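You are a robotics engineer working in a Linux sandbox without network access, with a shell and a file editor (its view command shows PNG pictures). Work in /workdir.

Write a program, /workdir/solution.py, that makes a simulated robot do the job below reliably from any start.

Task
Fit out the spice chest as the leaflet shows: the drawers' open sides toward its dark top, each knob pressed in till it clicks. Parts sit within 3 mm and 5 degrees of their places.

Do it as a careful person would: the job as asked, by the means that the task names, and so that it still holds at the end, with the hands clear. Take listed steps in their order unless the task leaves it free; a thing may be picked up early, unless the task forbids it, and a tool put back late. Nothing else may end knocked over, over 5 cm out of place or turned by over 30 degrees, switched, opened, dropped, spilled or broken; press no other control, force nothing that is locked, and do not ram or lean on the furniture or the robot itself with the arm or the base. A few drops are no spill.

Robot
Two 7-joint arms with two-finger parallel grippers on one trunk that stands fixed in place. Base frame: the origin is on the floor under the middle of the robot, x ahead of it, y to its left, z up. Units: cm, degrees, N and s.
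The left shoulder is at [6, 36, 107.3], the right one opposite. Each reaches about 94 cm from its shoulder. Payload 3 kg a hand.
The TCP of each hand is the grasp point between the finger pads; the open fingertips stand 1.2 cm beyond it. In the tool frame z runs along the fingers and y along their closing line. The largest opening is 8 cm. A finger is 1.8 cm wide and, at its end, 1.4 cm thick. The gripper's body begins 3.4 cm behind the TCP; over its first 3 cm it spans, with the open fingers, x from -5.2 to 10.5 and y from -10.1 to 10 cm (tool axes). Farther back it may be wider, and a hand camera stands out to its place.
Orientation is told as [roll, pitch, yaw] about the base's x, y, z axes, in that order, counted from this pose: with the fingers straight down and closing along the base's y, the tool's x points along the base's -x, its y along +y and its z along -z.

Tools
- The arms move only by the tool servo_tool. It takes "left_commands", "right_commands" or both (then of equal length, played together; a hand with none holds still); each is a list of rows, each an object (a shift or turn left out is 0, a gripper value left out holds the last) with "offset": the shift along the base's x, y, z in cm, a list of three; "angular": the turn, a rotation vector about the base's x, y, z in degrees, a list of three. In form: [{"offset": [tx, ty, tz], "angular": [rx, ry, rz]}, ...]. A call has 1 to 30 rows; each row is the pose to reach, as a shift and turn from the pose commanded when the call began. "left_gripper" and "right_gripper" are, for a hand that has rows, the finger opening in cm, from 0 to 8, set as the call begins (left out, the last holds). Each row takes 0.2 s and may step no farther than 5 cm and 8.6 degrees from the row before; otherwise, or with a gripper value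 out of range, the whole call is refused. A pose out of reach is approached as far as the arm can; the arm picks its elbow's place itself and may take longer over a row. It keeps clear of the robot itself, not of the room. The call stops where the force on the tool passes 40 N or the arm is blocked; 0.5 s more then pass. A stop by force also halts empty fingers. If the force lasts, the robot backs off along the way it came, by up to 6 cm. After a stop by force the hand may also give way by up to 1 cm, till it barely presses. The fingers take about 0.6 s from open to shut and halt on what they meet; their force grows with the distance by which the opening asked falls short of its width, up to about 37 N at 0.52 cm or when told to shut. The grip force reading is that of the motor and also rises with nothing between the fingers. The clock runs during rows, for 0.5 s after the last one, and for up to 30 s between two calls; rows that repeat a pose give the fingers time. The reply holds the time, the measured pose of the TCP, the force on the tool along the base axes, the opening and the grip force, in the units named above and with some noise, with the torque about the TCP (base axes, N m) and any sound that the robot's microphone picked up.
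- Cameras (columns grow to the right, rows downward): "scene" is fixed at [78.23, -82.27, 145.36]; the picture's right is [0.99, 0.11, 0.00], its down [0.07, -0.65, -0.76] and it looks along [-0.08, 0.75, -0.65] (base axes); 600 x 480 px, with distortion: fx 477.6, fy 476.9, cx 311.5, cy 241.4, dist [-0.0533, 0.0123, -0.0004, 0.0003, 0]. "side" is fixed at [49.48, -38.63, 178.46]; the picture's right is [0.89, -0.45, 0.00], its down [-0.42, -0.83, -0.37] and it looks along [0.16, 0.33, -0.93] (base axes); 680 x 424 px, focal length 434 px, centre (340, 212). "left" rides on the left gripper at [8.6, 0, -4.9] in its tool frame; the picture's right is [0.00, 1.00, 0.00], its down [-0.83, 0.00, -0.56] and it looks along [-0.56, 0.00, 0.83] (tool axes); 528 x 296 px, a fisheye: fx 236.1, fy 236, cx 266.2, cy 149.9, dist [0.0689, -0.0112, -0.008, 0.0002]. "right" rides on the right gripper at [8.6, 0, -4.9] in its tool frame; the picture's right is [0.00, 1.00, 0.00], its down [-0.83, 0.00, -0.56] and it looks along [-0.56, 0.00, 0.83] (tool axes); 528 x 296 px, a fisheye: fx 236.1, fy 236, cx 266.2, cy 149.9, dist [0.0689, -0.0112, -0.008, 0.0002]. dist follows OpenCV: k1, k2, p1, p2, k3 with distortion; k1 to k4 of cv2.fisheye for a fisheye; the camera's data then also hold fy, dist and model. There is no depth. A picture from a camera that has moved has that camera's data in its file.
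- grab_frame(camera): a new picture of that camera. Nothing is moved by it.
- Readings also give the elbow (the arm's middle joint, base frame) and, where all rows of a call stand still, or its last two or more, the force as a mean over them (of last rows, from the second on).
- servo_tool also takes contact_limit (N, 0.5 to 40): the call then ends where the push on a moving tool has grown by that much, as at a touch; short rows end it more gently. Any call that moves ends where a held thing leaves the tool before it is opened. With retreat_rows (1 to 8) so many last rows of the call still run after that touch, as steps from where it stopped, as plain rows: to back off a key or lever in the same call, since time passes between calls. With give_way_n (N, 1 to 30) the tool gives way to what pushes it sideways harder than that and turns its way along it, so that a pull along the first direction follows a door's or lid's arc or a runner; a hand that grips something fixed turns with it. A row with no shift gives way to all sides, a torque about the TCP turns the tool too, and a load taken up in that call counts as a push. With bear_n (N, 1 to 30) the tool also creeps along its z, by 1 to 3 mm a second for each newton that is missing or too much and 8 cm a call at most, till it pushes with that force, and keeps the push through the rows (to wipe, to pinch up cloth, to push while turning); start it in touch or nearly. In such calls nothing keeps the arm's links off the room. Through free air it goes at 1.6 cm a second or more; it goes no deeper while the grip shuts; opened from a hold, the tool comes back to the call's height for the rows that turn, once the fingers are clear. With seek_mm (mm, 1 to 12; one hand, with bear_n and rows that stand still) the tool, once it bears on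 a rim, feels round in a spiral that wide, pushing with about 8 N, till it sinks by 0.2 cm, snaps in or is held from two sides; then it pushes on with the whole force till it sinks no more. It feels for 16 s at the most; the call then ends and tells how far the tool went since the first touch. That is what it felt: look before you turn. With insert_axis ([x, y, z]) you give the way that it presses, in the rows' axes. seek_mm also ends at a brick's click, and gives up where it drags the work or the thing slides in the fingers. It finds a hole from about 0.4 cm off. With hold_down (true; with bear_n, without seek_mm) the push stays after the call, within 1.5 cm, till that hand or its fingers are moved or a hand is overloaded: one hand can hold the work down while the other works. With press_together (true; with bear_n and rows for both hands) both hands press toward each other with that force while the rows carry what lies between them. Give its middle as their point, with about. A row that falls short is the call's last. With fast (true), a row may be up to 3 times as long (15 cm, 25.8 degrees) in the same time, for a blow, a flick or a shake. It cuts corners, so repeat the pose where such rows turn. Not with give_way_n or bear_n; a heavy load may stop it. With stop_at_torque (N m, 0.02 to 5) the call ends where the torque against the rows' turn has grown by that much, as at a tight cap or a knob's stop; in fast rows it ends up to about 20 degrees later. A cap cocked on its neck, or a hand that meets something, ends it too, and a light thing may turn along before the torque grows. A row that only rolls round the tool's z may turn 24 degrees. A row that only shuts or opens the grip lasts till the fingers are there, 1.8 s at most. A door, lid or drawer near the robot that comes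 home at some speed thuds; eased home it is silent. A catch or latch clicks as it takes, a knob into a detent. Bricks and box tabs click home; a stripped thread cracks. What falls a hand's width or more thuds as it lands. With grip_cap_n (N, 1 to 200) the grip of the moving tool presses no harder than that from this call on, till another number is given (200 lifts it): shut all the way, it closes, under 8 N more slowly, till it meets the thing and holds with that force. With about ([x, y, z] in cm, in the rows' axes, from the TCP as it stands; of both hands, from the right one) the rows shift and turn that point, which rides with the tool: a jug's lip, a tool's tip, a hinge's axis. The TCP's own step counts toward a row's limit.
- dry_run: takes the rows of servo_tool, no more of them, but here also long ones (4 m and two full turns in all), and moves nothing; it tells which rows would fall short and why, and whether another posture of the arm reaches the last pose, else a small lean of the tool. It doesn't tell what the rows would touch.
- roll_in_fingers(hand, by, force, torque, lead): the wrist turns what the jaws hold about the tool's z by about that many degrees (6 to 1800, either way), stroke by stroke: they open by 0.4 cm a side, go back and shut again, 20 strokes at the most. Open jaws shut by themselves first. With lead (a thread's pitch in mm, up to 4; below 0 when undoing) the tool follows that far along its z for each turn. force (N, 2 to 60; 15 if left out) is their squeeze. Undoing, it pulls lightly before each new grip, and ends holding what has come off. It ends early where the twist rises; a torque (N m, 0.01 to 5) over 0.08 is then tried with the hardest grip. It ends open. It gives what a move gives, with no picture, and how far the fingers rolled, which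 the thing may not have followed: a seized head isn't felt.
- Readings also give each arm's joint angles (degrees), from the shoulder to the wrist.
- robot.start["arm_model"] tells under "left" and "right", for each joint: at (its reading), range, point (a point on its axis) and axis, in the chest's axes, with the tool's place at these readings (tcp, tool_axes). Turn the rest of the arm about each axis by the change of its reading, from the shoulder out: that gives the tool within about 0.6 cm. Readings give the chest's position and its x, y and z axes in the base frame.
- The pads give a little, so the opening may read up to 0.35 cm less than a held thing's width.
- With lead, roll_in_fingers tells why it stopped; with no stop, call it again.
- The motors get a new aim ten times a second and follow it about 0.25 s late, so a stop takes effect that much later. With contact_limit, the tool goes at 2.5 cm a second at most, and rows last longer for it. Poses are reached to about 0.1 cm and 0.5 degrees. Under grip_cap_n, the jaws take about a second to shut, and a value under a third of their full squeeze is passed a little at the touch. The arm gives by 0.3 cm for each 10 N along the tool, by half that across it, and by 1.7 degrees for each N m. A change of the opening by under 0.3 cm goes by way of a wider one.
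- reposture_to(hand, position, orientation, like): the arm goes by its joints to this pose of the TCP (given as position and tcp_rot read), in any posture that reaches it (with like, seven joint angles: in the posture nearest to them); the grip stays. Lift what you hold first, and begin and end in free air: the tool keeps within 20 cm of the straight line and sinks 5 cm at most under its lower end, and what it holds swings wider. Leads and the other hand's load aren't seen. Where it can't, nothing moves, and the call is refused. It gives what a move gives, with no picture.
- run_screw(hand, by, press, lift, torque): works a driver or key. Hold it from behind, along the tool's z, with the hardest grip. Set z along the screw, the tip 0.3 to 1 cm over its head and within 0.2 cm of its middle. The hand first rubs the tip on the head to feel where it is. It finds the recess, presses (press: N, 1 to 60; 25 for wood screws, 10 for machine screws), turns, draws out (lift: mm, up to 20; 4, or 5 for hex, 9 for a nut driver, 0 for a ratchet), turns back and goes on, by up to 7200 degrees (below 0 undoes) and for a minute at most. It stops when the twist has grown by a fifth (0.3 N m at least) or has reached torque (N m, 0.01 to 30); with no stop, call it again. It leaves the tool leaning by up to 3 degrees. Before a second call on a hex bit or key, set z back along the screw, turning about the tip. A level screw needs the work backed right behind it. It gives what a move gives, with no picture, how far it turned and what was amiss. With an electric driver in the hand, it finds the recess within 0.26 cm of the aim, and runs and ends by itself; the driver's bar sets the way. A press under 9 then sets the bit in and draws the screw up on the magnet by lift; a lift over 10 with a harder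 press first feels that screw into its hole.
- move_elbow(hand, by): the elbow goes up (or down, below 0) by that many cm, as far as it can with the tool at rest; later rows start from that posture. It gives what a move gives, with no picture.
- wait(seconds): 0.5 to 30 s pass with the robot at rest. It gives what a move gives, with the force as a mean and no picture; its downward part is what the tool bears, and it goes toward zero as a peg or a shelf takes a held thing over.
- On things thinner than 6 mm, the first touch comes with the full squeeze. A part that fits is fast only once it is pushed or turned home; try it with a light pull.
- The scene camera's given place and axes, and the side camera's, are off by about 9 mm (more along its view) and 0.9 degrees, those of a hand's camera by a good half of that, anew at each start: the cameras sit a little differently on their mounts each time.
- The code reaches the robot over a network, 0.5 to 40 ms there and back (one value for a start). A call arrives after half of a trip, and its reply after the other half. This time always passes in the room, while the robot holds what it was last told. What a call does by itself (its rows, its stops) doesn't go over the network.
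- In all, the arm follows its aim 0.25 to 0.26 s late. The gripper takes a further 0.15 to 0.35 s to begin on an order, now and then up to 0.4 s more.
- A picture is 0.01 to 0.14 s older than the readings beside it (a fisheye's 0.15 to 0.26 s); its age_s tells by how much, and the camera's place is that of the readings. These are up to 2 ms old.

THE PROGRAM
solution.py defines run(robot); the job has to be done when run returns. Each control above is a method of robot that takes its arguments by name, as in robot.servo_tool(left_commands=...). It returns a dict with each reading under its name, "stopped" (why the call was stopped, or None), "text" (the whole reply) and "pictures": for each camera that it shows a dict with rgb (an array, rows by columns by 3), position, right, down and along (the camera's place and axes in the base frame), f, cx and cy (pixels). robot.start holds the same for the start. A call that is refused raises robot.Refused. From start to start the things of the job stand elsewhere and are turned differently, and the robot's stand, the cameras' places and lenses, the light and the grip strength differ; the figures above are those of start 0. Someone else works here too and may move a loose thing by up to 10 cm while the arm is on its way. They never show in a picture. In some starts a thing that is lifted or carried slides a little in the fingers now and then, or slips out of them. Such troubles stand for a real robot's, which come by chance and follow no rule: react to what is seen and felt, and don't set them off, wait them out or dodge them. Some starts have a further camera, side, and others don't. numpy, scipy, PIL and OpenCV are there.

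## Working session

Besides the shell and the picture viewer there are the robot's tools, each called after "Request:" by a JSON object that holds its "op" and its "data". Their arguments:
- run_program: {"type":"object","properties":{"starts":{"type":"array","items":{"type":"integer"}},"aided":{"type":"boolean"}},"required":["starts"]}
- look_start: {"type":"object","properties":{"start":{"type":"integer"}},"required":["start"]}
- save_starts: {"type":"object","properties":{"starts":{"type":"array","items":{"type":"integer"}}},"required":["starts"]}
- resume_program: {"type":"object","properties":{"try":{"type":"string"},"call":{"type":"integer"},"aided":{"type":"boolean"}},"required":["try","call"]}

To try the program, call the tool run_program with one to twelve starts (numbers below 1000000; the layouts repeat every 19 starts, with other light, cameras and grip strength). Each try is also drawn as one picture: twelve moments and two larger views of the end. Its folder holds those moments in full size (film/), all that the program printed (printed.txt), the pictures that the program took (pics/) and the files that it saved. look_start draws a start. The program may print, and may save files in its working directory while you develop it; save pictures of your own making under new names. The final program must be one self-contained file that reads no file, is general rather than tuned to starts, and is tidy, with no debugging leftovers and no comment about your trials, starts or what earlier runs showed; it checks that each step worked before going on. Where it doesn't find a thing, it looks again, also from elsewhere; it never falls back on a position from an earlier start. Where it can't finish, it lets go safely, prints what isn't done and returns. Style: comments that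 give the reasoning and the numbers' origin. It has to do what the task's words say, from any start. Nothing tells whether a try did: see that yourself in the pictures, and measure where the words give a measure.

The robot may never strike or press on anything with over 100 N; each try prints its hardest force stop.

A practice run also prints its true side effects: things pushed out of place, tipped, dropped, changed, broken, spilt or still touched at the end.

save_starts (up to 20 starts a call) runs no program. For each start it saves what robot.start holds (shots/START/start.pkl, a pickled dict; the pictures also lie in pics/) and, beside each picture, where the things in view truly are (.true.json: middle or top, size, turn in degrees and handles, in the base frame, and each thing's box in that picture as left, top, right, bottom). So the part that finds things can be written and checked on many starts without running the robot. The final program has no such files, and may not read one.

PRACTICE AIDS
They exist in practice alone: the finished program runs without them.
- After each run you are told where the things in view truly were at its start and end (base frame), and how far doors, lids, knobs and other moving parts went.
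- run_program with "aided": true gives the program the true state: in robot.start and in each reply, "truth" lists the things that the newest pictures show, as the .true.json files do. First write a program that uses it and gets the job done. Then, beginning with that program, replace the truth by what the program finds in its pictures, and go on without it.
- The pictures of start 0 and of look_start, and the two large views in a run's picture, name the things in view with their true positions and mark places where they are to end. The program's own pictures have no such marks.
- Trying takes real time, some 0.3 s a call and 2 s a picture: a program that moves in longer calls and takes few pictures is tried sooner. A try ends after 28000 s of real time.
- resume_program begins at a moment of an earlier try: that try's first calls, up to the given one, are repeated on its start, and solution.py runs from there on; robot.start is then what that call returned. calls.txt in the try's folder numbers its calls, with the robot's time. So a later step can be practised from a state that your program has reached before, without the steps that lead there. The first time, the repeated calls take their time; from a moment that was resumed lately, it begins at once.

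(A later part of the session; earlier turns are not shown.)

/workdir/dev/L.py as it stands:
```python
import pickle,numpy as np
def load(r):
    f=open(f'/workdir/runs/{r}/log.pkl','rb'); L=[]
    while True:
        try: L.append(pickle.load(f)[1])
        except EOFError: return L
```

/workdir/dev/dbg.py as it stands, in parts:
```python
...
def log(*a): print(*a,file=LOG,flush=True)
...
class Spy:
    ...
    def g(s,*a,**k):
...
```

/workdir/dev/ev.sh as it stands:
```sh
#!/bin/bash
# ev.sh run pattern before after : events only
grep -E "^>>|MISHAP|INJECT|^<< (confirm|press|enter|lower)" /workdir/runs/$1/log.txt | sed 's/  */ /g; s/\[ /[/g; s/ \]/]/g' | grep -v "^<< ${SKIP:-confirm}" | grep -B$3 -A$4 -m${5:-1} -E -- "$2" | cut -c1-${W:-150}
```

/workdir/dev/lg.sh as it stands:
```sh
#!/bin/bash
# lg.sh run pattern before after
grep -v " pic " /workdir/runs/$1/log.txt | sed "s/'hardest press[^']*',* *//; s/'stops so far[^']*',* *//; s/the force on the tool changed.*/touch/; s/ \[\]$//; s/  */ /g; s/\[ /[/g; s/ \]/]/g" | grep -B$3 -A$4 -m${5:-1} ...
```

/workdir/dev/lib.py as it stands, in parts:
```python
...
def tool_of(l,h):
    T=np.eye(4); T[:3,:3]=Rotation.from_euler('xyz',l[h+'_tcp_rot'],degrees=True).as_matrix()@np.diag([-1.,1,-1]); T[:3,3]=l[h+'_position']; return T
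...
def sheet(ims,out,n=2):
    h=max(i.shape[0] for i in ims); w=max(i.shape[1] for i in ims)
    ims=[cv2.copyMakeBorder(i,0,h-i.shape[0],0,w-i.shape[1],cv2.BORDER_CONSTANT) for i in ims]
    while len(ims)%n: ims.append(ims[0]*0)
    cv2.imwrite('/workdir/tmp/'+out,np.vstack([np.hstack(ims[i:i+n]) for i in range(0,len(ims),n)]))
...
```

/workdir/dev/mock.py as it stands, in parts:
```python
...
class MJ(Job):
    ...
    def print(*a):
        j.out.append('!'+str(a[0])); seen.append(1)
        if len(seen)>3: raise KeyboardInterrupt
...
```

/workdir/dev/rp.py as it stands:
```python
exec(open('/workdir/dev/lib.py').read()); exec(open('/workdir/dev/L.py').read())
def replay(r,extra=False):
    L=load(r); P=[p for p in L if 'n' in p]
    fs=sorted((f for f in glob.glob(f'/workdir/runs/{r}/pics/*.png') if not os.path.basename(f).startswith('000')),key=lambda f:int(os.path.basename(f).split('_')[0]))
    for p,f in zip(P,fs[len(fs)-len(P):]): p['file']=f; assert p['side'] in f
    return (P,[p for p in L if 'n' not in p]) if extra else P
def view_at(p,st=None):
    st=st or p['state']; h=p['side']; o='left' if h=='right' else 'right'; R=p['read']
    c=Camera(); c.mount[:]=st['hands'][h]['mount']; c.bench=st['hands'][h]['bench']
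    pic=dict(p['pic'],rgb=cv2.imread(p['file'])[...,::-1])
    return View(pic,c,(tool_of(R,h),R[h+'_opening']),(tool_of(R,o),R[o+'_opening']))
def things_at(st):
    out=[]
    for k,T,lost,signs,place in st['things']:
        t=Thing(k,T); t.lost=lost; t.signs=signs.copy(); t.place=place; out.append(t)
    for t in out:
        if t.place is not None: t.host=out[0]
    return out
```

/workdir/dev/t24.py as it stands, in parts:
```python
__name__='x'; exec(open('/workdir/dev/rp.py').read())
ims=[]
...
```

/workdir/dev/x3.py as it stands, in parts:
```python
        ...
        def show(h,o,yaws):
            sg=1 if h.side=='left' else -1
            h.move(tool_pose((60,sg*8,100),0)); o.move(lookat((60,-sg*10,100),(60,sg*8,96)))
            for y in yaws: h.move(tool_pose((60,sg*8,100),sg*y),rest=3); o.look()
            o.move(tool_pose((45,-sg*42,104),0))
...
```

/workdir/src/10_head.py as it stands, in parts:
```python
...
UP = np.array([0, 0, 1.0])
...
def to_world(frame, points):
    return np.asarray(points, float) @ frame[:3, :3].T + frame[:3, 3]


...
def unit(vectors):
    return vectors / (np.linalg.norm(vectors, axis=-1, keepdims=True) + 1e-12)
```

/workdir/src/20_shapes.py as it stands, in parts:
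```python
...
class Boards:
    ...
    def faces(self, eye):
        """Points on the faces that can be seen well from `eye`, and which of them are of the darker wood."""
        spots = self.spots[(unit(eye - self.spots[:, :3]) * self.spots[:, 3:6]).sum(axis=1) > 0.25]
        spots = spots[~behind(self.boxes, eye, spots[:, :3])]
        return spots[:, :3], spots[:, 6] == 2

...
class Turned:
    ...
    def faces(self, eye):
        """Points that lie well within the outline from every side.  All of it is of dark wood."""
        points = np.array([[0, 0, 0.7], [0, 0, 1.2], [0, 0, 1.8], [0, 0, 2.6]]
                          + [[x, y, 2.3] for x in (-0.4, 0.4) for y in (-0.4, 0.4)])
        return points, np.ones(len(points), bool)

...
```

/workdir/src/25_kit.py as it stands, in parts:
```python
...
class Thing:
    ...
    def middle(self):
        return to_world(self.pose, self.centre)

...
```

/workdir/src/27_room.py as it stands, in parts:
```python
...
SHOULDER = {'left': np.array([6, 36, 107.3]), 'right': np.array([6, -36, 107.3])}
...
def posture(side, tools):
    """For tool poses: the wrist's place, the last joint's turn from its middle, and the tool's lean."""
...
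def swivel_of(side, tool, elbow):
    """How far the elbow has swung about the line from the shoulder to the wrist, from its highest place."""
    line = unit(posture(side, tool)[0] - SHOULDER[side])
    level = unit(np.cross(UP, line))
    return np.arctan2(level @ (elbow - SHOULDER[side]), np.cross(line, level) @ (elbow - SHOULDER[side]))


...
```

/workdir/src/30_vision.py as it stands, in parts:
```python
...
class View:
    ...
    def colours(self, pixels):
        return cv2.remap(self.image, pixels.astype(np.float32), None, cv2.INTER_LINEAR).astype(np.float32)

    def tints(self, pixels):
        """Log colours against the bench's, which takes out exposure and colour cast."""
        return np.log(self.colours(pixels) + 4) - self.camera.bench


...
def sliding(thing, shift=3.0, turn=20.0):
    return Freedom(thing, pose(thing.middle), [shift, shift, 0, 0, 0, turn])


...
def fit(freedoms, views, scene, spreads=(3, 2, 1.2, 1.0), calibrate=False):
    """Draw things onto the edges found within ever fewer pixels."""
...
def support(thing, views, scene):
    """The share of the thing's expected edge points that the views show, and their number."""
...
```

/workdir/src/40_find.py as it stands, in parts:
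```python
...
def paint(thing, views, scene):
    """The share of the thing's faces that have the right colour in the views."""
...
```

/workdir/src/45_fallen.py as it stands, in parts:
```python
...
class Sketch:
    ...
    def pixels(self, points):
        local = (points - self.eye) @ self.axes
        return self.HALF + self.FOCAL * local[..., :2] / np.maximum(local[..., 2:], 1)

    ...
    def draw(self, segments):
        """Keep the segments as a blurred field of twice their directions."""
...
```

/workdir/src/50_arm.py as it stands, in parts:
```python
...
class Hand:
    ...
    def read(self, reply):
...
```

```bash
cd /workdir && grep -n -B3 -m1 MISHAP runs/017_start57/log.txt | cut -c1-120; cat > dev/show.py <<'E'
# show.py run pic[,pic..] [x y z half]: pictures with the believed things drawn in
exec(open('/workdir/dev/rp.py').read())
P={p['i']:p for p in replay(sys.argv[1])}; ims=[]
def crop(v,c,size=400,half=13):
    z=unit(c-v.eye); x=unit(np.cross(z,UP+[1e-3,0,0])); y=np.cross(z,x); g=np.linspace(-half,half,size)
    return v.colours(v.pixels(c+g[None,:,None]*x+g[:,None,None]*y)).astype(np.uint8)[...,::-1].copy()
for i in map(int,sys.argv[2].split(',')):
    v=view_at(P[i]); th=[t for t in things_at(P[i]['state']) if not t.lost]
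    ims.append(crop(v,np.array(sys.argv[3:6],float),half=float(sys.argv[6])) if len(sys.argv)>3 else draw(v,th))
sheet(ims,'a.png',min(len(ims),3 if len(sys.argv)>3 else 2))
E
n=$(grep -B3 -m1 MISHAP runs/017_start57/log.txt | grep -o "pic [0-9]*" | cut -d' ' -f2); python3 dev/show.py 017_start57 $n
```

```text
551-#497 789.0 l n11 {'gripper': 3.3} [70.86  5.11 83.68] [  0.2  -7.5 -89.3] F [-0.4  0.3  0.1] o 3.3 
552-#499 pic 98 left
553-<< confirm knob@[70.9  4.9 75.5]  = 0.39 moved [ 0.01 -0.16] 0.1
554:!! MISHAP grasp the knob is not where it was [70.85  4.89 75.5 ]
```

View /workdir/tmp/a.png

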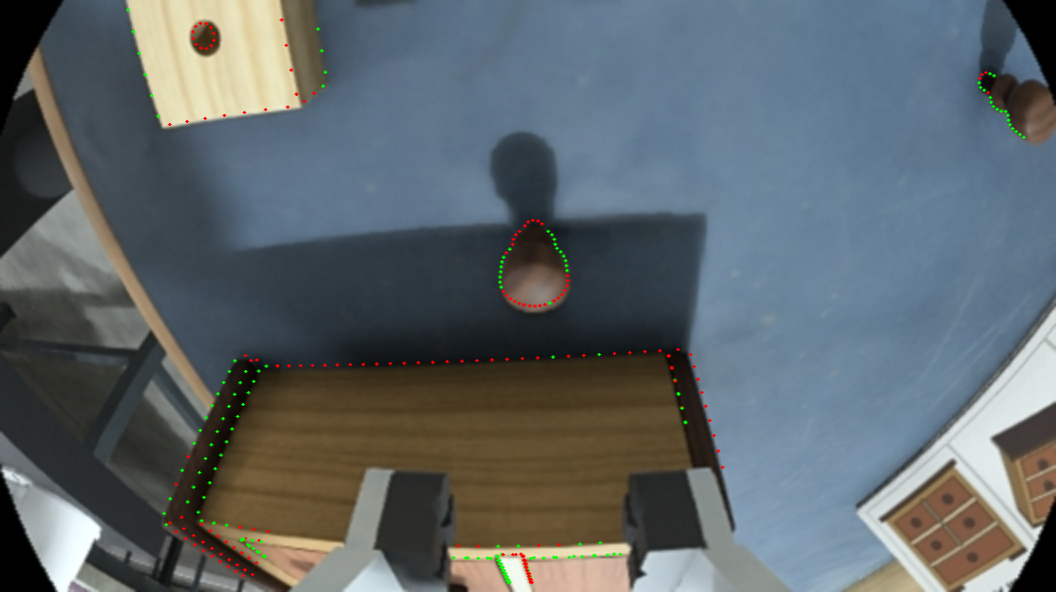

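```bash
cd /workdir && cat > dev/t30.py <<'E'
exec(open('/workdir/dev/rp.py').read())
P={p['i']:p for p in replay('017_start57')}
p=P[98]; v=view_at(p); th=things_at(p['state']); k=[t for t in th if t.kind=='knob' and abs(t.middle[0]-70.8)<1 and t.middle[2]<77][0]
fit([sliding(k,.5,4)],[v],th,(2,1.2,1))
print(support(k,[v],th),paint(k,[v],th)); pts,_=k.shape.faces(None); print(v.tints(v.pixels(to_world(k.pose,pts))[None])[0])
E
python3 dev/t30.py; grep -h "<< confirm knob" runs/017*/log.txt | sed 's/.*= //' | cut -d' ' -f1 | sort -n | uniq -c | head -30 | tr '\n' ' '; echo; dev/lg.sh 017_start58 "MISHAP.*knob" 4 1;  dev/lg.sh 017_start58 "MISHAP.*go in" 42 2
```

```text
(np.float32(0.59013265), 46) 0.7706238031387329
[[-0.773 -1.262 -1.609]
 [-0.727 -1.201 -1.573]
 [ 0.011 -0.437 -0.794]
 [ 0.438  0.068 -0.205]
 [ 0.19  -0.228 -0.549]
 [-0.4   -0.856 -1.216]
 [ 0.445  0.155 -0.077]
 [-0.045 -0.479 -0.88 ]]
      4 0.00       1 0.26       5 0.37       2 0.38       2 0.39       3 0.40       2 0.43       2 0.45       1 0.46       1 0.47       2 0.48       1 0.50       1 0.51       3 0.53       2 0.54       1 0.55       4 0.56       3 0.57       6 0.58       6 0.59       6 0.60       3 0.61       2 0.62       3 0.63       4 0.64       2 0.65       4 0.66       5 0.67       2 0.68       3 0.69 
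>> advance knob
>> grasp left knob@[67.7 15.6 75.5] cost 4.0 w 1.8 at [67.23 15.71 76.89] [-5. -14. -18.]
#560 840.7 l n15 {'gripper': 3.3} [67.11 15.93 83.76] [-0.1 -15. -18.] F [0.6 -0.6 -0.2] o 3.27 
<< confirm knob@[67.8 15.5 75.5] = 0.39 moved [0.13 -0.01] -0.1
!! MISHAP grasp the knob is not where it was [67.85 15.54 75.5]
>> review [67.85 15.54 75.5]
#331 492.9 r n1 {'gripper': 0.0} [89.19 -25.08 80.77] [-9.9 7.3 121.3] F [0.1 -0.3 -0.7] o 4.59 
#332 494.4 r n5 [89.23 -25.04 83.27] [-9.9 7.3 121.3] F [-0.1 1.2 -1.] o 4.59 
>> insert right [-3.95 5.4 0.58]
#333 500.7 r n28 [72.62 -9.42 89.98] [0.1 7.5 -39.3] F [0.3 0.5 -0.3] o 4.57 
#334 502.5 l n6 {'gripper': 8.0} [78.42 8.5 96.45] [29.2 -23.6 -147.] F [0.3 -1. -0.2] o 7.99 
<< watch right [72.82 -9.27 81.38] = True 
<< confirm case@[71.9 -1.5 78.1] = 0.75 moved [0.05 -0.02] 0.3
<< gauge right True = 0.32 hold [-0.17 0.06 0.33 -0.14 -0.52 0.3] case [0.03 -0.02] 0.3 in case [-3.98 5.59 8.82]
#339 506.1 r n1 [72.71 -9.25 89.15] [-0.3 8. -38.8] F [0.7 0.1 -0.9] o 4.57 
#341 510.0 r n12 {'t_limit': 2.5} [72.86 -9.22 88.09] [-0.3 7.9 -38.8] F [0. -1.2 0.9] o 4.57 ["stopped in row 12 (right hand): touch
<< enter right 7.00 0 = True 
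<< confirm case@[71.9 -1.5 78.1] = 0.76 moved [0.02 0.03] 0.0
<< gauge right True = 0.28 hold [0.18 -0. -0.48 -0.18 1.02 0.02] case [0.02 0.03] 0.0 in case [-3.82 5.37 7.46]
<< lower right True = False 
#346 513.9 r n3 [72.86 -9.25 89.65] [-0.3 7.9 -38.9] F [-1.1 0. -0.3] o 4.57 
<< confirm case@[71.9 -1.5 78.1] = 0.73 moved [0. -0.01] 0.0
<< gauge right True = 0.35 hold [0.65 0. 0.64 0.01 -0.35 0.16] case [-0.03 0.02] -0.1 in case [-3.16 5.39 8.45]
#351 517.5 r n1 [73.44 -9.74 89.11] [-0.4 7.4 -38.9] F [-0.6 0.1 -0.6] o 4.57 
#353 520.6 r n12 {'t_limit': 2.5} [73.3 -9.68 88.63] [-0.4 7.4 -38.8] F [-0.5 -0.9 0.3] o 4.57 ["stopped in row 8 (right hand): touch
#354 526.0 r n24 {'bear_n': 3} [73.4 -9.68 88.58] [-0.2 7.1 -38.8] F [0.6 -1.1 2.2] o 4.58 
<< enter right 7.00 1 = False 
#355 527.1 r n3 [73.29 -9.66 90.09] [-0.2 7.3 -38.8] F [0.8 -0.5 -0.4] o 4.58 
<< confirm case@[71.8 -1.5 78.1] = 0.75 moved [0.01 -0.04] 0.1
<< gauge right True = 0.29 hold [0.05 -0.01 -0.05 -0.06 2.25 0.19] case [-0. -0.03] 0.0 in case [-3.63 5.39 9.03]
#360 530.5 r n1 [73.22 -9.64 89.1] [-0.4 5.2 -38.6] F [-0.3 0.6 -1.5] o 4.58 
#362 532.3 r n1 [73.21 -9.64 89.11] [-0.4 5.2 -38.5] F [-0.2 -0.3 -0.8] o 4.58 
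#364 534.0 r n1 [73.36 -9.63 89.1] [-0.4 5.2 -38.5] F [0.2 0.2 -0.7] o 4.53 
#365 535.9 r n12 {'t_limit': 2.5} [73.43 -9.73 88.55] [-0.4 5.2 -38.5] F [-0.7 -0.5 -0.1] o 4.53 ["stopped in row 7 (right hand): touch
#366 541.2 r n24 {'bear_n': 3} [73.42 -9.74 88.56] [-0.1 5. -38.5] F [0.3 0. 2.6] o 4.54 
<< enter right 7.00 2 = False 
#367 542.3 r n3 [73.4 -9.83 90.31] [-0.1 5.2 -38.5] F [0.4 0.4 -0.4] o 4.54 
<< confirm case@[71.9 -1.5 78.1] = 0.74 moved [0.03 -0.02] 0.1
<< gauge right True = 0.34 hold [-0.68 0.08 -0.36 -0.25 -0.71 0.27] case [0.01 -0.03] 0.1 in case [-4.81 5.36 9.35]
#372 546.0 r n1 [72.86 -9.32 88.71] [-0.6 5.8 -38.6] F [-0.2 0.2 -1.3] o 4.54 
#374 549.0 r n12 {'t_limit': 2.5} [72.7 -9.36 88.17] [-0.6 5.8 -38.6] F [0. -0.2 0.1] o 4.53 ["stopped in row 7 (right hand): touch
#375 554.3 r n24 {'bear_n': 3} [72.63 -9.33 86.67] [-0.4 5.6 -38.5] F [1.8 -1. 0.3] o 4.51 
<< enter right 7.00 3 = True 
<< confirm case@[71.9 -1.1 78.1] = 0.76 moved [0.1 0.37] -0.1
<< gauge right True = 0.47 hold [0.1 0.03 -0.13 -0.26 1.14 0.18] case [0.09 0.37] -0.1 in case [-3.82 5.8 5.87]
#380 558.6 r n10 {'t_limit': 7} [72.65 -9.26 86.14] [-0.9 5.6 -38.7] F [1.5 0.3 -1.4] o 4.51 ["stopped in row 5 (right hand): touch
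<< lower right True = False 
#381 560.3 r n6 [72.55 -9.3 89.96] [-0.7 5.7 -38.6] F [-0.4 0.5 -0.1] o 4.51 
!! MISHAP insert the small drawer does not go in [71.94 -1.13 78.07]
>> review [71.94 -1.13 78.07]
#382 563.5 r n13 [53.62 -49.85 102.94] [-0.2 0.4 0.] F [0. -0.4 -0.9] o 4.49 
```

```bash
cd /workdir && grep -n -A8 "^#333 " runs/017_start58/log.txt | grep pic; grep -A8 "^#341 " runs/017_start58/log.txt | grep pic; n=$(grep -A8 "^#333 " runs/017_start58/log.txt | grep -o "pic [0-9]*" | cut -d' ' -f2 | tr '\n' ',' | sed 's/,$//'); m=$(grep -A8 "^#341 " runs/017_start58/log.txt | grep -o "pic [0-9]*" | cut -d' ' -f2 | tr '\n' ',' | sed 's/,$//'); python3 dev/show.py 017_start58 $n,$m; python3 -c "
import cv2; i=cv2.imread('/workdir/tmp/a.png'); cv2.imwrite('/workdir/tmp/a.png',cv2.resize(i,None,fx=.75,fy=.75,interpolation=cv2.INTER_AREA))"
```

```text
374-#336 pic 70 right
375-#338 pic 71 left
#343 pic 72 right
#345 pic 73 left
#348 pic 74 right
```

View /workdir/tmp/a.png

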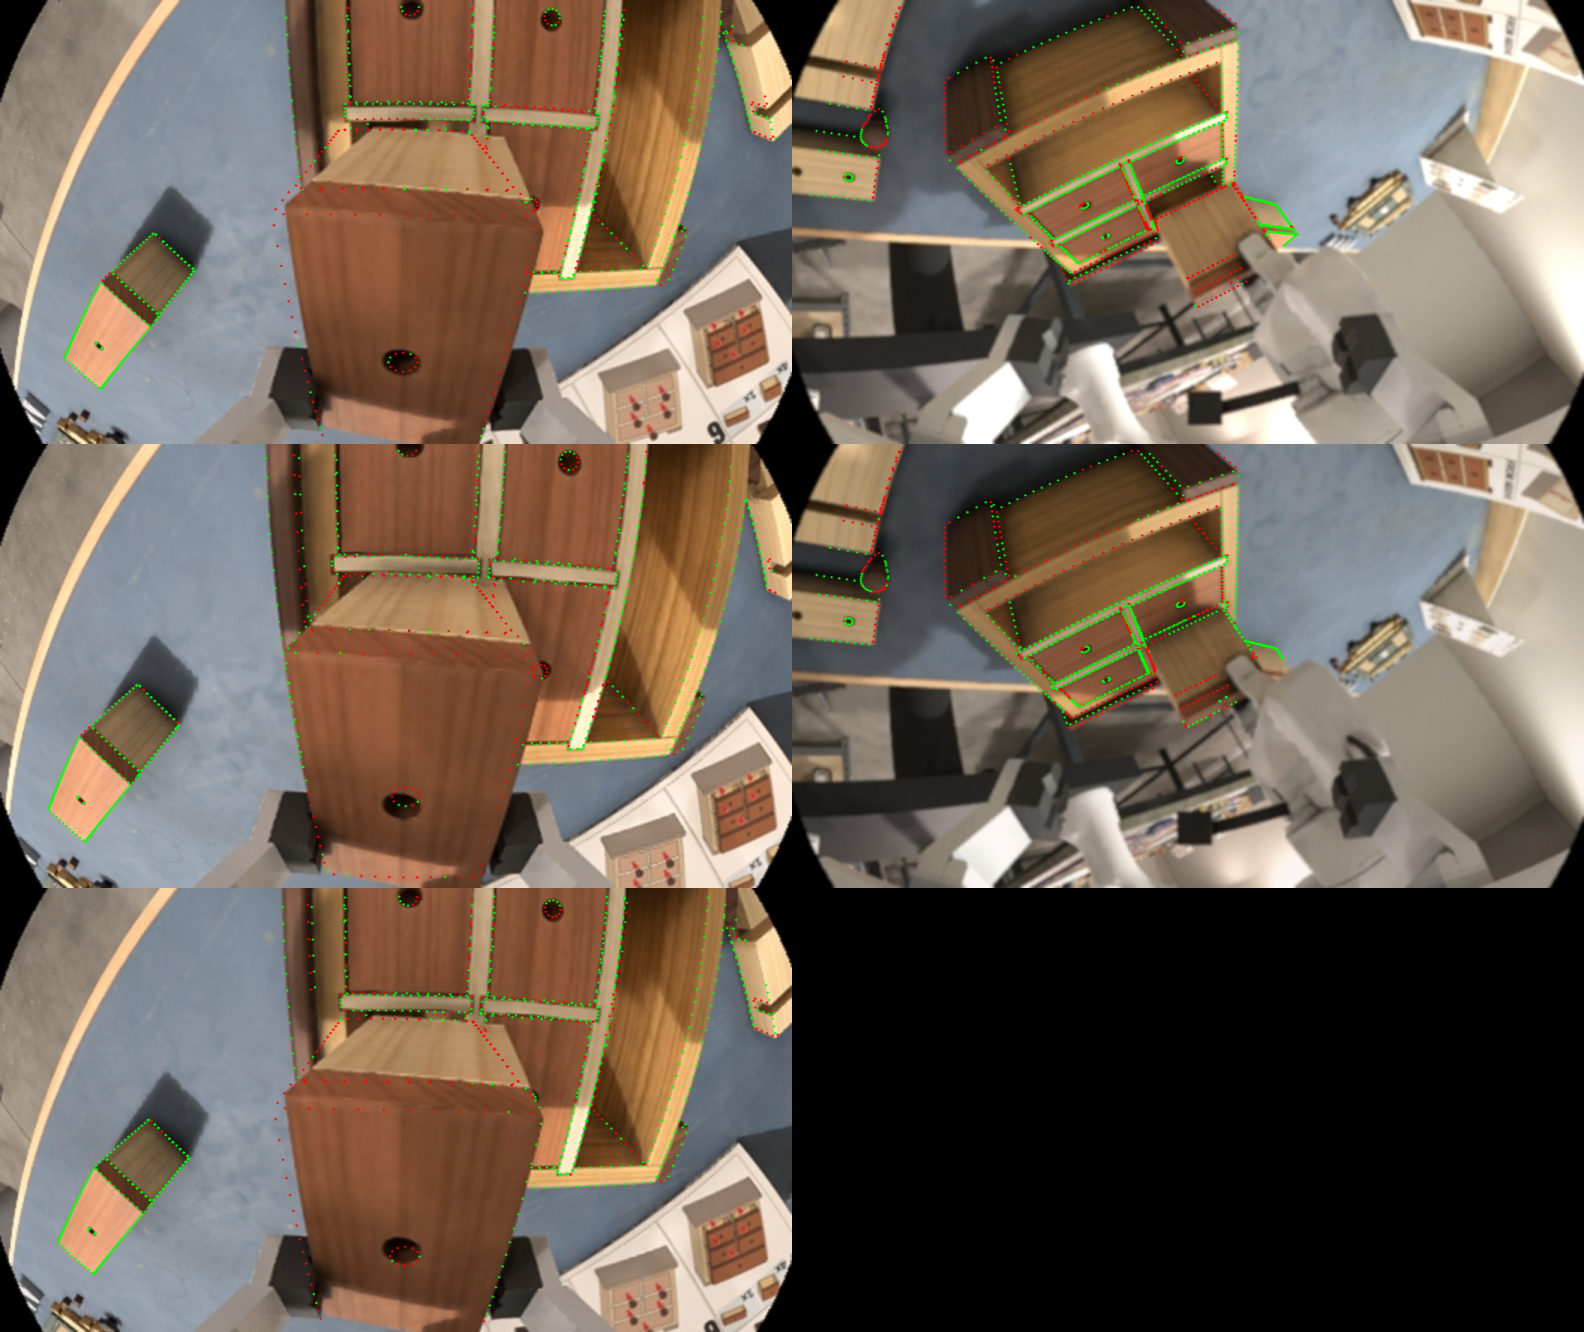

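```bash
cd /workdir && for r in runs/017*; do echo -n "$r: "; grep -h "<< gauge" $r/log.txt | sed 's/.*= //' | cut -d' ' -f1 | tr '\n' ' '; echo; done; dev/lg.sh 017_start59 "MISHAP" 9 1; dev/lg.sh 017_start65 "MISHAP" 9 1; dev/lg.sh 017_start64 "MISHAP" 9 1
```

```text
runs/017_start57: 0.81 0.86 0.68 0.83 0.78 0.78 0.88 0.76 0.85 0.83 0.72 0.68 0.69 0.63 0.80 0.71 0.74 0.72 0.72 0.70 0.72 0.71 0.73 
runs/017_start58: 0.80 0.75 0.79 0.80 0.75 0.73 0.78 0.87 0.74 0.74 0.77 0.77 0.78 0.73 0.32 0.28 0.35 0.29 0.34 0.47 0.60 0.72 0.78 0.82 0.79 0.80 0.87 0.74 0.82 
runs/017_start59: 0.73 0.70 0.79 0.76 0.76 0.71 0.73 0.60 0.68 0.60 0.68 0.64 0.64 0.62 0.68 0.64 0.69 0.63 0.82 0.90 0.70 0.83 0.82 
runs/017_start60: 0.82 0.82 0.87 0.78 
runs/017_start61: 0.75 0.83 0.78 0.77 0.89 0.86 0.89 0.86 0.74 0.71 0.72 0.74 0.73 0.77 0.82 0.79 0.68 0.72 0.52 0.66 0.83 0.88 0.79 
runs/017_start62: 0.71 0.73 0.82 0.79 0.83 0.85 0.79 0.76 0.75 0.74 0.75 0.69 0.70 0.76 0.72 0.84 0.80 0.81 0.72 0.74 0.82 0.86 0.84 0.82 
runs/017_start63: 0.76 0.80 0.67 0.74 0.74 0.75 0.76 0.89 0.87 0.79 0.78 0.72 0.68 0.69 0.65 0.86 0.87 0.81 0.70 0.76 0.61 0.75 0.82 0.76 0.85 0.81 0.83 0.58 0.77 
runs/017_start64: 0.87 0.89 0.91 0.82 0.82 0.78 0.91 0.77 0.81 0.75 0.71 0.70 0.86 0.74 0.75 0.73 0.78 0.70 0.95 0.84 0.83 0.94 0.70 0.91 0.85 0.81 
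runs/017_start65: 0.65 0.73 0.60 0.78 0.84 0.83 0.87 0.72 0.71 0.66 0.70 0.66 0.70 0.66 0.76 0.71 0.75 0.69 0.76 0.60 0.72 0.97 0.78 
runs/017_start67: 0.90 0.81 0.86 0.86 0.81 0.76 0.72 0.66 0.59 0.72 0.67 0.78 0.72 0.79 0.71 0.49 0.74 0.78 0.81 0.83 0.80 0.84 0.82 0.88 0.68 
STOCK c(75.0,-0.6,90) wd(58.0,-14.5,86)[-4. 0.] sd(72.0,-42.3,115)[-2. 6.] sd(71.9,-26.4,-43)[-6. 0.] sd(83.4,-26.7,163)[-2. 2.] sd(81.2,-16.3,133)[-1. 8.] r(63.0,25.4,90) ls(89.0,23.9,-94)[
>> advance lower shelf
>> grasp right wide drawer@[58. -14.5 77.6] cost 2.3 w 4.5 at [58.02 -14.53 80.4] [-0. 0. 86.]
#58 120.6 r n9 {'gripper': 6.0} [57.97 -14.47 87.4] [-0.1 -0.1 86.2] F [0.4 -0.5 0.2] o 5.98 
<< confirm wide drawer@[58. -14.5 77.6] = 0.86 moved [-0.02 -0.01] -0.1
#61 123.1 r n4 [58.06 -14.52 82.99] [-0.1 -0.1 86.1] F [0.2 -0.2 -0.5] o 5.98 
#63 125.5 r n7 {'t_limit': 5} [58.03 -14.53 82.23] [0. -0.1 86.1] F [0.4 0.3 -1.1] o 5.98 ["stopped in row 4 (right hand): touch
<< confirm wide drawer@[58. -14.5 77.6] = 0.08 moved [0. 0.] 0.0
#66 127.7 r n3 [57.93 -14.54 87.29] [-0.1 -0.1 86.1] F [-0.7 0.6 -0.1] o 5.98 
!! MISHAP grasp the fingers did not get the wide drawer [58. -14.55 77.6]
>> review [58. -14.55 77.6]
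<< press right small drawer@[70.8 0.2 78.2] = 
>> advance small drawer
>> grasp right small drawer@[83.2 -23.8 77.6] cost 1.5 w 4.5 at [83.25 -22.88 80.8] [-0. -0. 88.]
#277 445.4 r n22 {'gripper': 6.0} [83.18 -22.99 87.87] [0.1 0.1 87.5] F [-0.5 -0.2 -0.2] o 5.99 
<< confirm small drawer@[83.2 -23.8 77.6] = 0.89 moved [0.01 0.] -0.3
#280 447.8 r n4 [83.34 -22.83 83.37] [0.1 0.2 87.3] F [0.3 -0.5 -0.2] o 5.99 
#282 450.4 r n7 {'t_limit': 5} [83.29 -22.75 82.23] [0.1 0.1 87.3] F [-0.1 0.3 -0.6] o 5.99 ["stopped in row 5 (right hand): touch
<< confirm small drawer@[83.2 -23.8 77.6] = 0.00 moved [0. 0.] 0.0
#285 452.6 r n3 [83.23 -22.91 87.2] [0.1 0.1 87.3] F [-0.1 0. 1.2] o 5.99 
!! MISHAP grasp the fingers did not get the small drawer [83.22 -23.77 77.6]
>> review [83.22 -23.77 77.6]
<< press right wide drawer@[69.1 -5.7 78.2] = 
>> advance knob
>> grasp left knob@[69.5 38.8 75.5] cost 0.4 w 1.8 at [69.53 38.85 76.75] [0. -0. -64.]
#404 633.1 l n10 {'gripper': 3.3} [69.66 38.67 83.8] [-0.1 -0.4 -63.3] F [-0.4 0.1 -0.4] o 3.35 
<< confirm knob@[69.6 38.8 75.5] = 0.74 moved [0.02 -0.03] 0.2
#407 635.6 l n4 [69.49 38.84 79.24] [0. -0.3 -63.4] F [0. -0.5 0.] o 3.35 
#409 638.6 l n7 {'t_limit': 5} [69.56 38.81 76.87] [0.3 0.1 -63.3] F [1. 0. -1.2] o 3.35 
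<< confirm knob@[69.6 38.8 75.5] = 0.00 moved [0. 0.] 0.0
#412 640.9 l n3 [69.43 38.73 81.82] [0.2 0. -63.4] F [0.5 1.3 -0.3] o 3.35 
!! MISHAP grasp the fingers did not get the knob [69.55 38.82 75.5]
>> review [69.55 38.82 75.5]
```

```bash
cd /workdir && W=260 dev/lg.sh 017_start64 "slipped" 6 22; dev/ev.sh 017_start64 "slipped" 0 40; W=330 dev/lg.sh 017_start64 "MISHAP.*forearm" 4 0 2
```

```text
#489 763.9 l n7 {'t_limit': 5} [63.41 45.57 76.79] [0. 0.1 70.2] F [-0.4 0.5 -0.1] o 3.28 
<< confirm knob@[63.4 45.6 75.5] = 0.69 moved [-0.02 -0.] 0.1
#492 766.2 l n1 {'gripper': 0.0} [63.41 45.58 76.8] [0. 0.1 70.2] F [0.3 0.6 0.3] o 1.77 
#493 767.8 l n5 [63.49 45.55 79.29] [0. 0.1 70.2] F [0.3 -0.1 0.8] o 1.77 
>> insert left [-3.95 5.4 6.68]
#494 770.6 l n28 [64.41 34.51 87.78] [0.2 -0.1 19.3] F [-0.6 0.1 0.4] o 0.0 ['heard: thud', 'stopped in row 12 (left hand): the held thing left the tool; the commanded pose is now the measured one']
!! MISHAP insert the knob slipped out of the fingers [63.75 42.42 75.5]
>> review [63.75 42.42 75.5]
#495 773.0 l n9 {'gripper': 8.0} [62.05 43.91 90.75] [0. 3.7 -39.9] F [-0.5 0.7 -0.5] o 7.98 
#498 777.2 l n12 {'gripper': 8.0} [58.28 37.74 99.32] [0.2 4. 40.1] F [-0.5 -0.5 -0.4] o 7.98 
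<< confirm rack@[63. 25.5 75.] = 0.96 moved [-0.04 0.] -0.0
<< confirm rest@[80.1 29.5 75.3] = 0.75 moved [-0.01 -0.01] 0.0
<< confirm knob@[78.2 38.5 74.8] = 0.83 moved [0.05 0.] -1.1
#501 781.0 l n7 {'gripper': 8.0} [56.46 42.34 99.38] [-0.1 3.9 0.1] F [0.1 0.1 0.5] o 7.98 
#504 786.3 l n18 {'gripper': 8.0} [69.2 44.21 94.64] [-14.7 7.1 -115.1] F [0.2 -0.3 0.3] o 7.98 
#507 793.5 l n27 {'gripper': 8.0} [67.21 35.06 99.04] [14.7 7.1 75.4] F [-0.4 0.4 0.2] o 7.98 
<< confirm rack@[63. 25.5 75.] = 0.96 moved [-0.01 -0.] 0.0
<< confirm rest@[80.1 29.5 75.3] = 0.81 moved [-0.01 0.] 0.0
<< confirm knob@[78.1 38.5 74.8] = 0.87 moved [-0.06 0.01] -0.1
STOCK c(70.1,-0.5,-8) r(63.0,25.5,90) r(80.1,29.5,113) k(78.1,38.5,-4,t75) k(69.3,34.3,129,t75) k(92.0,17.6,20)
>> advance knob
>> grasp left knob@[92. 17.6 75.5] cost 6.3 w 1.8 at [91.72 17.61 76.66] [4. -37. -175.]
#510 805.6 l n30 {'gripper': 3.3} [86.07 21.61 87.08] [21.9 13.9 -116.1] F [-0.7 -0.4 -0.6] o 3.32 
#511 808.0 l n9 {'gripper': 3.3} [91.71 17.7 83.66] [0. 37.6 -174.4] F [-0.9 -0.6 0.] o 3.32 
<< confirm knob@[91.9 17.6 75.5] = 0.79 moved [-0.08 -0.06] -0.1
#514 810.5 l n4 [91.64 17.48 79.36] [0.1 37.5 -174.7] F [-0.2 -0.3 0.1] o 3.32 
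#516 813.6 l n7 {'t_limit': 5} [91.69 17.65 76.73] [0.1 37.6 -174.8] F [-0.6 -0.6 -0.3] o 3.32 
<< confirm knob@[91.9 17.6 75.5] = 0.56 moved [-0.03 -0.03] -0.0
#519 815.9 l n1 {'gripper': 0.0} [91.67 17.65 76.67] [0.1 37.5 -174.7] F [0. -0.3 0.2] o 1.76 
!! MISHAP insert the knob slipped out of the fingers [63.75 42.42 75.5]
>> review [63.75 42.42 75.5]
>> advance knob
>> grasp left knob@[92. 17.6 75.5] cost 6.3 w 1.8 at [91.72 17.61 76.66] [4. -37. -175.]
>> insert left [-3.95 0. 6.68]
<< enter left 0.90 0 = True 
<< lower left True = True 
<< press left knob@[66. 0.1 82.2] = 
>> advance knob
>> uncover knob@[78.1 38.5 74.8] 
>> uncover knob@[78.1 38.5 74.8]
>> drag knob@[78.1 38.5 74.8]
>> review [76.14 41.96 74.77]
>> advance knob
>> uncover knob@[78.1 39. 74.8] 
>> uncover knob@[78.1 39. 74.8]
>> drag knob@[78.1 39. 74.8]
>> review [79.13 42.84 74.77]
>> advance knob
>> grasp left knob@[79. 40.9 74.8] cost 3.1 w 1.8 at [79.78 41.09 75.41] [-0. 1. -169.]
>> put_down left [71.46 42. 74.4]
>> advance knob
>> grasp left knob@[69.9 42. 74.8] cost 7.0 w 1.8 at [68.77 42.01 75.6] [-1. -31. -181.]
>> insert left [-3.95 5.4 6.68]
<< enter left 0.90 0 = True 
<< lower left True = True 
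<< press left knob@[66.8 5.3 82.2] = 
>> advance knob
>> grasp left knob@[69.3 34.3 74.8] cost 3.7 w 1.8 at [68.91 34.8 75.7] [5. 4. -52.]
>> put_down left [75.46 42. 74.4]
>> advance knob
>> grasp left knob@[74. 42. 74.8] cost 7.7 w 1.8 at [73.06 41.96 75.73] [-0. -38. -180.]
>> put_down left [75.83 31.98 76.5]
!! MISHAP put_down the left hand did not arrive: stopped in row 8 (left hand): the arm was blocked (forearm on something outside); the commanded pose 
>> advance knob
>> put_down left [75.83 31.98 76.5]
!! MISHAP put_down the left hand did not arrive: stopped in row 7 (left hand): the arm was blocked (forearm on something outside); the commanded pose 
>> advance knob
>> put_down left [75.83 31.98 76.5]
>> advance knob
>> grasp left knob@[75.7 32. 78.] cost 0.4 w 1.8 at [75.75 32.01 79.25] [0. -0. -60.]
#667 1060.1 l n1 {'gripper': 0.0} [73.14 41.96 75.83] [-0.1 38.3 -179.2] F [0.9 0.3 0.1] o 1.77 
#668 1061.6 l n5 [73.15 41.9 78.32] [-0.1 38.3 -179.2] F [-1.4 0.6 -0.6] o 1.77 
>> put_down left [75.83 31.98 76.5]
#669 1064.5 l n21 [73.8 38.33 82.19] [19.8 23.6 -153.6] F [-0.3 0.7 0.] o 1.77 ELBOW [30.94, 47.17, 125.2] ['the left forearm leant on something, up to 34 N', 'stopped in row 8 (left hand): the arm was blocked (forearm on something outside); the commanded pose is now the measured one']
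!! MISHAP put_down the left hand did not arrive: stopped in row 8 (left hand): the arm was blocked (forearm on something outside); the commanded pose is now the measured one None
>> advance knob
>> put_down left [75.83 31.98 76.5]
#670 1066.4 l n20 [74.17 37.08 84.94] [29.3 10.7 -131.2] F [-0.1 -0.6 -0.4] o 1.77 ELBOW [29.78, 47.69, 126.06] ['the left forearm leant on something, up to 12 N', 'stopped in row 7 (left hand): the arm was blocked (forearm on something outside); the commanded pose is now the measured one']
!! MISHAP put_down the left hand did not arrive: stopped in row 7 (left hand): the arm was blocked (forearm on something outside); the commanded pose is now the measured one None
```

```bash
cd /workdir && cat > dev/t31.py <<'E'
exec(open('/workdir/dev/rp.py').read())
import re
for r in sorted(glob.glob('/workdir/runs/017*')):
    r=os.path.basename(r); P=[p for p in load(r) if 'n' in p]
    wall=P[-1]['state']['walls'][1]; wall=wall[3,1]-wall[4,1]
    sw=[np.degrees(swivel_of('left',tool_of(p['read'],'left'),np.array(p['read']['left_elbow']))) for p in P]
    print(r,'wall',wall,'swivel',np.percentile(sw,[0,10,50,90,100]).round(),'elbow y',max(p['read']['left_elbow'][1] for p in P))
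for l in open('/workdir/runs/017_start64/log.txt'):
    if 'ELBOW' in l and ' l n' in l:
        a=[np.array(re.split('[ ,]+',x.strip()),float) for x in re.findall(r'\[([-0-9., ]+)\]',l)]
        T=tool_of({'left_position':a[0],'left_tcp_rot':a[1]},'left'); w,roll,lean=posture('left',T)
        print(l.split()[0],a[0],a[1],'elbow',a[3],'wrist',w.round(1),'roll',round(float(roll)),'lean',round(float(lean)),'sw',np.degrees(swivel_of('left',T,a[3])).round())
E
python3 dev/t31.py; python3 -c "
import pickle; s=pickle.load(open('/workdir/shots/0/start.pkl','rb')); print([j['range'] for j in s['arm_model']['left']['joints']] if 'joints' in s['arm_model']['left'] else s['arm_model']['left'])"
```

```text
017_start57 wall 53.100002 swivel [-45. -37. -17.   0.  26.] elbow y 41.86
017_start58 wall 57.300003 swivel [-25. -13.   8.  23.  26.] elbow y 40.46
017_start59 wall 56.699997 swivel [-25.  -2.   1.  13.  26.] elbow y 40.27
017_start60 wall 67.100006 swivel [-22.  -5.   4.  34.  53.] elbow y 48.36
017_start61 wall 52.899998 swivel [-14.  -3.   5.  15.  27.] elbow y 40.36
017_start62 wall 57.100002 swivel [-27. -10.   2.  17.  30.] elbow y 40.06
017_start63 wall 57.699997 swivel [-39. -11.   5.  24.  29.] elbow y 42.94
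017_start64 wall 56.5 swivel [-52. -20.  -3.  16.  29.] elbow y 41.3
017_start65 wall 52.300003 swivel [-78. -38.   0.  13.  26.] elbow y 40.12
017_start67 wall 67.5 swivel [-68. -15.   3.  31.  53.] elbow y 46.14
#669 [73.8  38.33 82.19] [  19.8   23.6 -153.6] elbow [ 30.94  47.17 125.2 ] wrist [56.  39.7 95.9] roll -120 lean 30 sw 22.0
#670 [74.17 37.08 84.94] [  29.3   10.7 -131.2] elbow [ 29.78  47.69 126.06] wrist [56.6 39.7 98.8] roll -96 lean 31 sw 24.0
{'at': [10.02, -5.29, 7.42, 134.95, 0.89, 50.31, 16.85], 'range': [[-164.0, 164.0], [-99.0, 99.0], [-164.0, 164.0], [6.0, 174.0], [-164.0, 164.0], [-33.0, 179.0], [-209.0, 119.0]], 'point': [[6.0, 36.0, 0.0], [6.0, 36.0, 0.0], [3.13, 36.51, 31.47], [10.97, 34.04, 32.22], [44.25, 23.83, 14.04], [44.25, 23.83, 14.04], [52.67, 21.28, 3.34]], 'axis': [[0.0, 0.0, -1.0], [0.174, 0.9848, 0.0], [0.0908, -0.016, -0.9957], [0.2992, 0.9541, 0.0119], [-0.7364, 0.2229, 0.6388], [0.2897, 0.9571, 0.0], [0.0001, 0.0, 1.0]], 'slides': [False, False, False, False, False, False, False], 'tcp': [52.67, 21.28, -6.66], 'tool_axes': [[-1.0, -0.0001, 0.0001], [-0.0001, 1.0, 0.0], [-0.0001, 0.0, -1.0]]}
```

View /workdir/runs/017_start60/film.png

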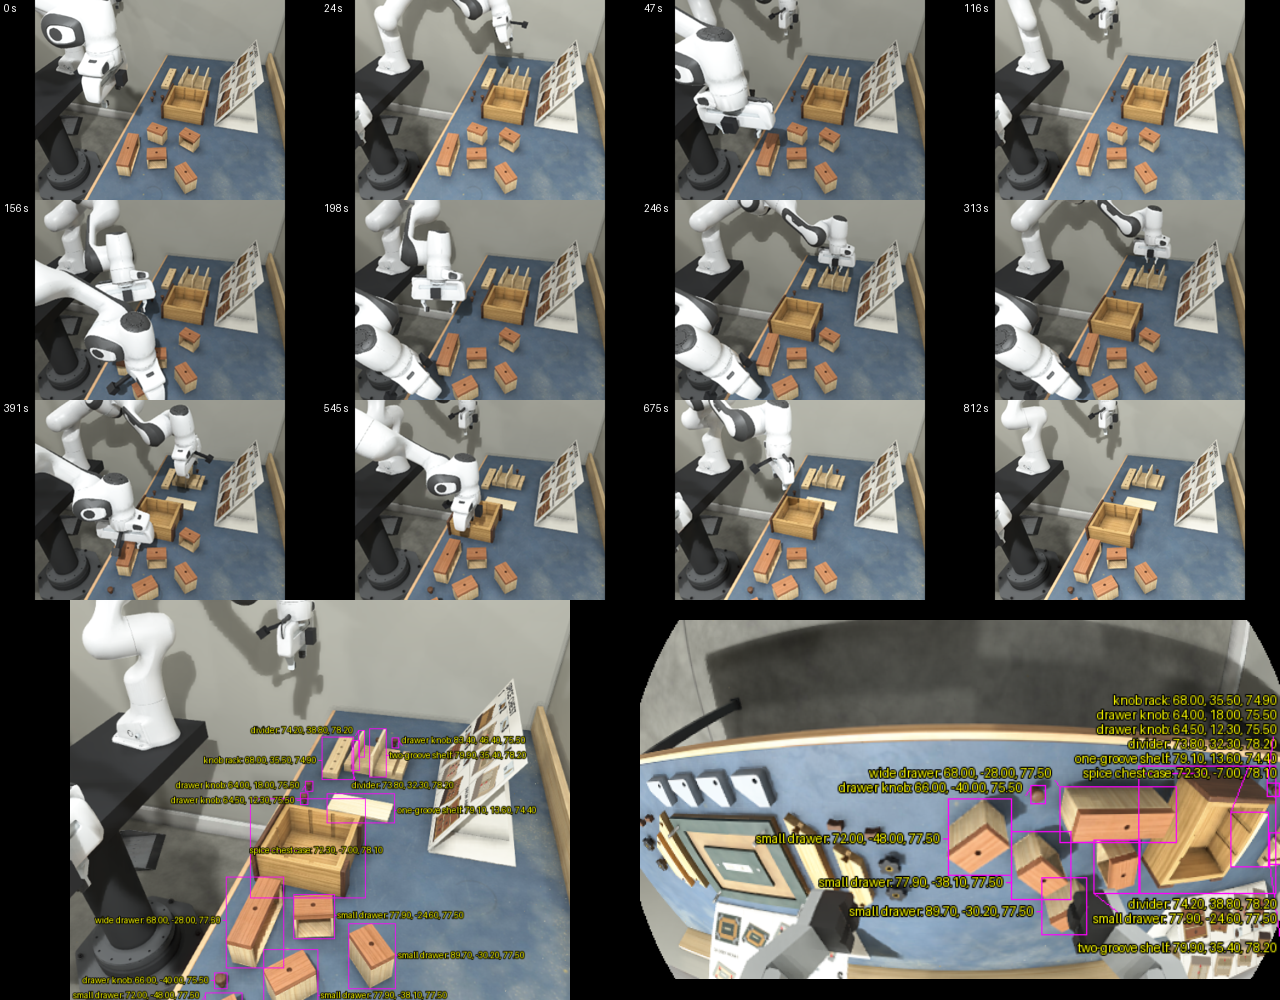

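```bash
cd /workdir && ls runs/017_start64/ runs/017_start64/film; W=220 dev/lg.sh 017_start64 "^#66[0-9] " 0 16 1;  sed -n 668,674p runs/017_start64/calls.txt | cut -c1-200; cat > dev/t32.py <<'E'
exec(open('/workdir/dev/rp.py').read())
P=[p for p in load('017_start64') if 'n' in p and 660<p['n']<685]
for p in P: print(p['n'],p['i'],p['side'],p['read']['left_position'],p['read']['left_tcp_rot'],p['read']['left_joint angles'],p['read']['left_elbow'],p['read']['right_position'])
E
python3 dev/t32.py
```

```text
runs/017_start64/:
calls.txt
film
film.png
log.pkl
log.txt
pics
printed.txt
solution.py

runs/017_start64/film:
00_0s.png
01_42s.png
02_67s.png
03_138s.png
04_207s.png
05_287s.png
06_361s.png
07_504s.png
08_692s.png
09_899s.png
10_998s.png
11_1148s.png
#661 1054.0 l n1 [73.33 41.79 78.44] [-0.1 38.3 -179.2] F [-0.1 0.3 0.1] o 3.25 
#663 1055.8 l n1 [73.21 41.8 78.36] [-0.1 38.3 -179.3] F [-0.6 -0.3 0.] o 3.25 
#664 1057.8 l n7 {'t_limit': 5} [73.14 41.96 75.82] [-0.1 38.3 -179.2] F [-0.2 -0.5 0.] o 3.25 
<< confirm knob@[74. 41.9 74.8] = 0.64 moved [-0. -0.07] -2.5
#667 1060.1 l n1 {'gripper': 0.0} [73.14 41.96 75.83] [-0.1 38.3 -179.2] F [0.9 0.3 0.1] o 1.77 
#668 1061.6 l n5 [73.15 41.9 78.32] [-0.1 38.3 -179.2] F [-1.4 0.6 -0.6] o 1.77 
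>> put_down left [75.83 31.98 76.5]
#669 1064.5 l n21 [73.8 38.33 82.19] [19.8 23.6 -153.6] F [-0.3 0.7 0.] o 1.77 ELBOW [30.94, 47.17, 125.2] ['the left forearm leant on something, up to 34 N', 'stopped in row 8 (left hand): the arm was blocked (forearm o
!! MISHAP put_down the left hand did not arrive: stopped in row 8 (left hand): the arm was blocked (forearm on something outside); the commanded pose is now the measured one None
>> advance knob
>> put_down left [75.83 31.98 76.5]
#670 1066.4 l n20 [74.17 37.08 84.94] [29.3 10.7 -131.2] F [-0.1 -0.6 -0.4] o 1.77 ELBOW [29.78, 47.69, 126.06] ['the left forearm leant on something, up to 12 N', 'stopped in row 7 (left hand): the arm was blocked (fore
!! MISHAP put_down the left hand did not arrive: stopped in row 7 (left hand): the arm was blocked (forearm on something outside); the commanded pose is now the measured one None
>> advance knob
>> put_down left [75.83 31.98 76.5]
#671 1071.9 r n21 [54.11 -49.8 102.92] [0.3 0.2 -0.3] F [-0.8 0.6 0.4] o 8.0 ELBOW [29.78, 47.69, 126.06] ['the left forearm leant on something, up to 15 N']
#672 1078.6 l n30 [75.44 31.65 81.09] [-0.2 -37.5 45.1] F [0.1 0.9 0.3] o 1.77 ['the left forearm leant on something, up to 9 N']
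668 1061.6 s servo_tool
669 1064.5 s servo_tool
670 1066.4 s servo_tool
671 1071.9 s servo_tool
672 1078.6 s servo_tool
673 1079.7 s wait
674 1079.7 s grab_frame
666 128 left [73.14, 41.96, 75.83] [-0.1, 38.3, -179.2] [3.2, 51.8, -16.7, 111.0, -34.8, -25.2, -144.7] [35.6, 36.6, 120.76] [76.22, 18.37, 91.14]
674 129 left [75.43, 31.64, 81.08] [-0.2, -37.4, 45.1] [57.8, 65.3, -52.6, 105.0, 38.9, 15.7, 41.1] [28.11, 13.47, 115.79] [54.12, -49.76, 102.93]
682 130 left [75.03, 31.13, 86.17] [-0.1, -37.4, 45.1] [61.7, 60.4, -57.1, 108.2, 36.4, 18.9, 40.9] [26.15, 13.07, 119.18] [54.12, -49.77, 102.93]
```

```bash
cd /workdir && cat > dev/t33.py <<'E'
exec(open('/workdir/dev/rp.py').read())
import matplotlib; matplotlib.use('Agg'); import matplotlib.pyplot as plt
D=[]
for r in sorted(glob.glob('/workdir/runs/01[4-7]*')):
    try: P=[p for p in load(os.path.basename(r)) if 'n' in p]
    except Exception: continue
    for p in P:
        R=p['read']; T=tool_of(R,'left'); w,roll,lean=posture('left',T); q=R['left_joint angles']
        line=unit(w-SHOULDER['left']); side=unit(np.cross(UP,line)); out=np.cross(side,UP)
        D.append([np.degrees(swivel_of('left',T,np.array(R['left_elbow']))),np.degrees(np.arcsin(T[:3,2]@side)),np.degrees(np.arcsin(T[:3,2]@out)),w[1],R['left_elbow'][1],roll,np.linalg.norm(w-SHOULDER['left']),*q])
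D=np.unique(np.round(D,1),axis=0); print(len(D))
f,a=plt.subplots(2,3,figsize=(13,8)); a=a.ravel()
for k,(i,j,c,t) in enumerate([(1,0,2,'swivel vs side lean, c=out lean'),(3,0,1,'swivel vs wrist y, c=side lean'),(3,4,1,'elbow y vs wrist y, c=side lean'),(12,0,3,'swivel vs q6, c=wrist y'),(2,12,6,'q6 vs out lean, c=len'),(3,4,12,'elbow y vs wrist y, c=q6')]):
    s=a[k].scatter(D[:,i],D[:,j],c=D[:,c],s=6,cmap='jet'); a[k].set_title(t); plt.colorbar(s); a[k].grid()
plt.tight_layout(); plt.savefig('/workdir/tmp/a.png',dpi=85)
E
python3 dev/t33.py
```

```text
Traceback (most recent call last):
  File "/workdir/dev/t33.py", line 2, in <module>
    import matplotlib; matplotlib.use('Agg'); import matplotlib.pyplot as plt
    ^^^^^^^^^^^^^^^^^
ModuleNotFoundError: No module named 'matplotlib'
```

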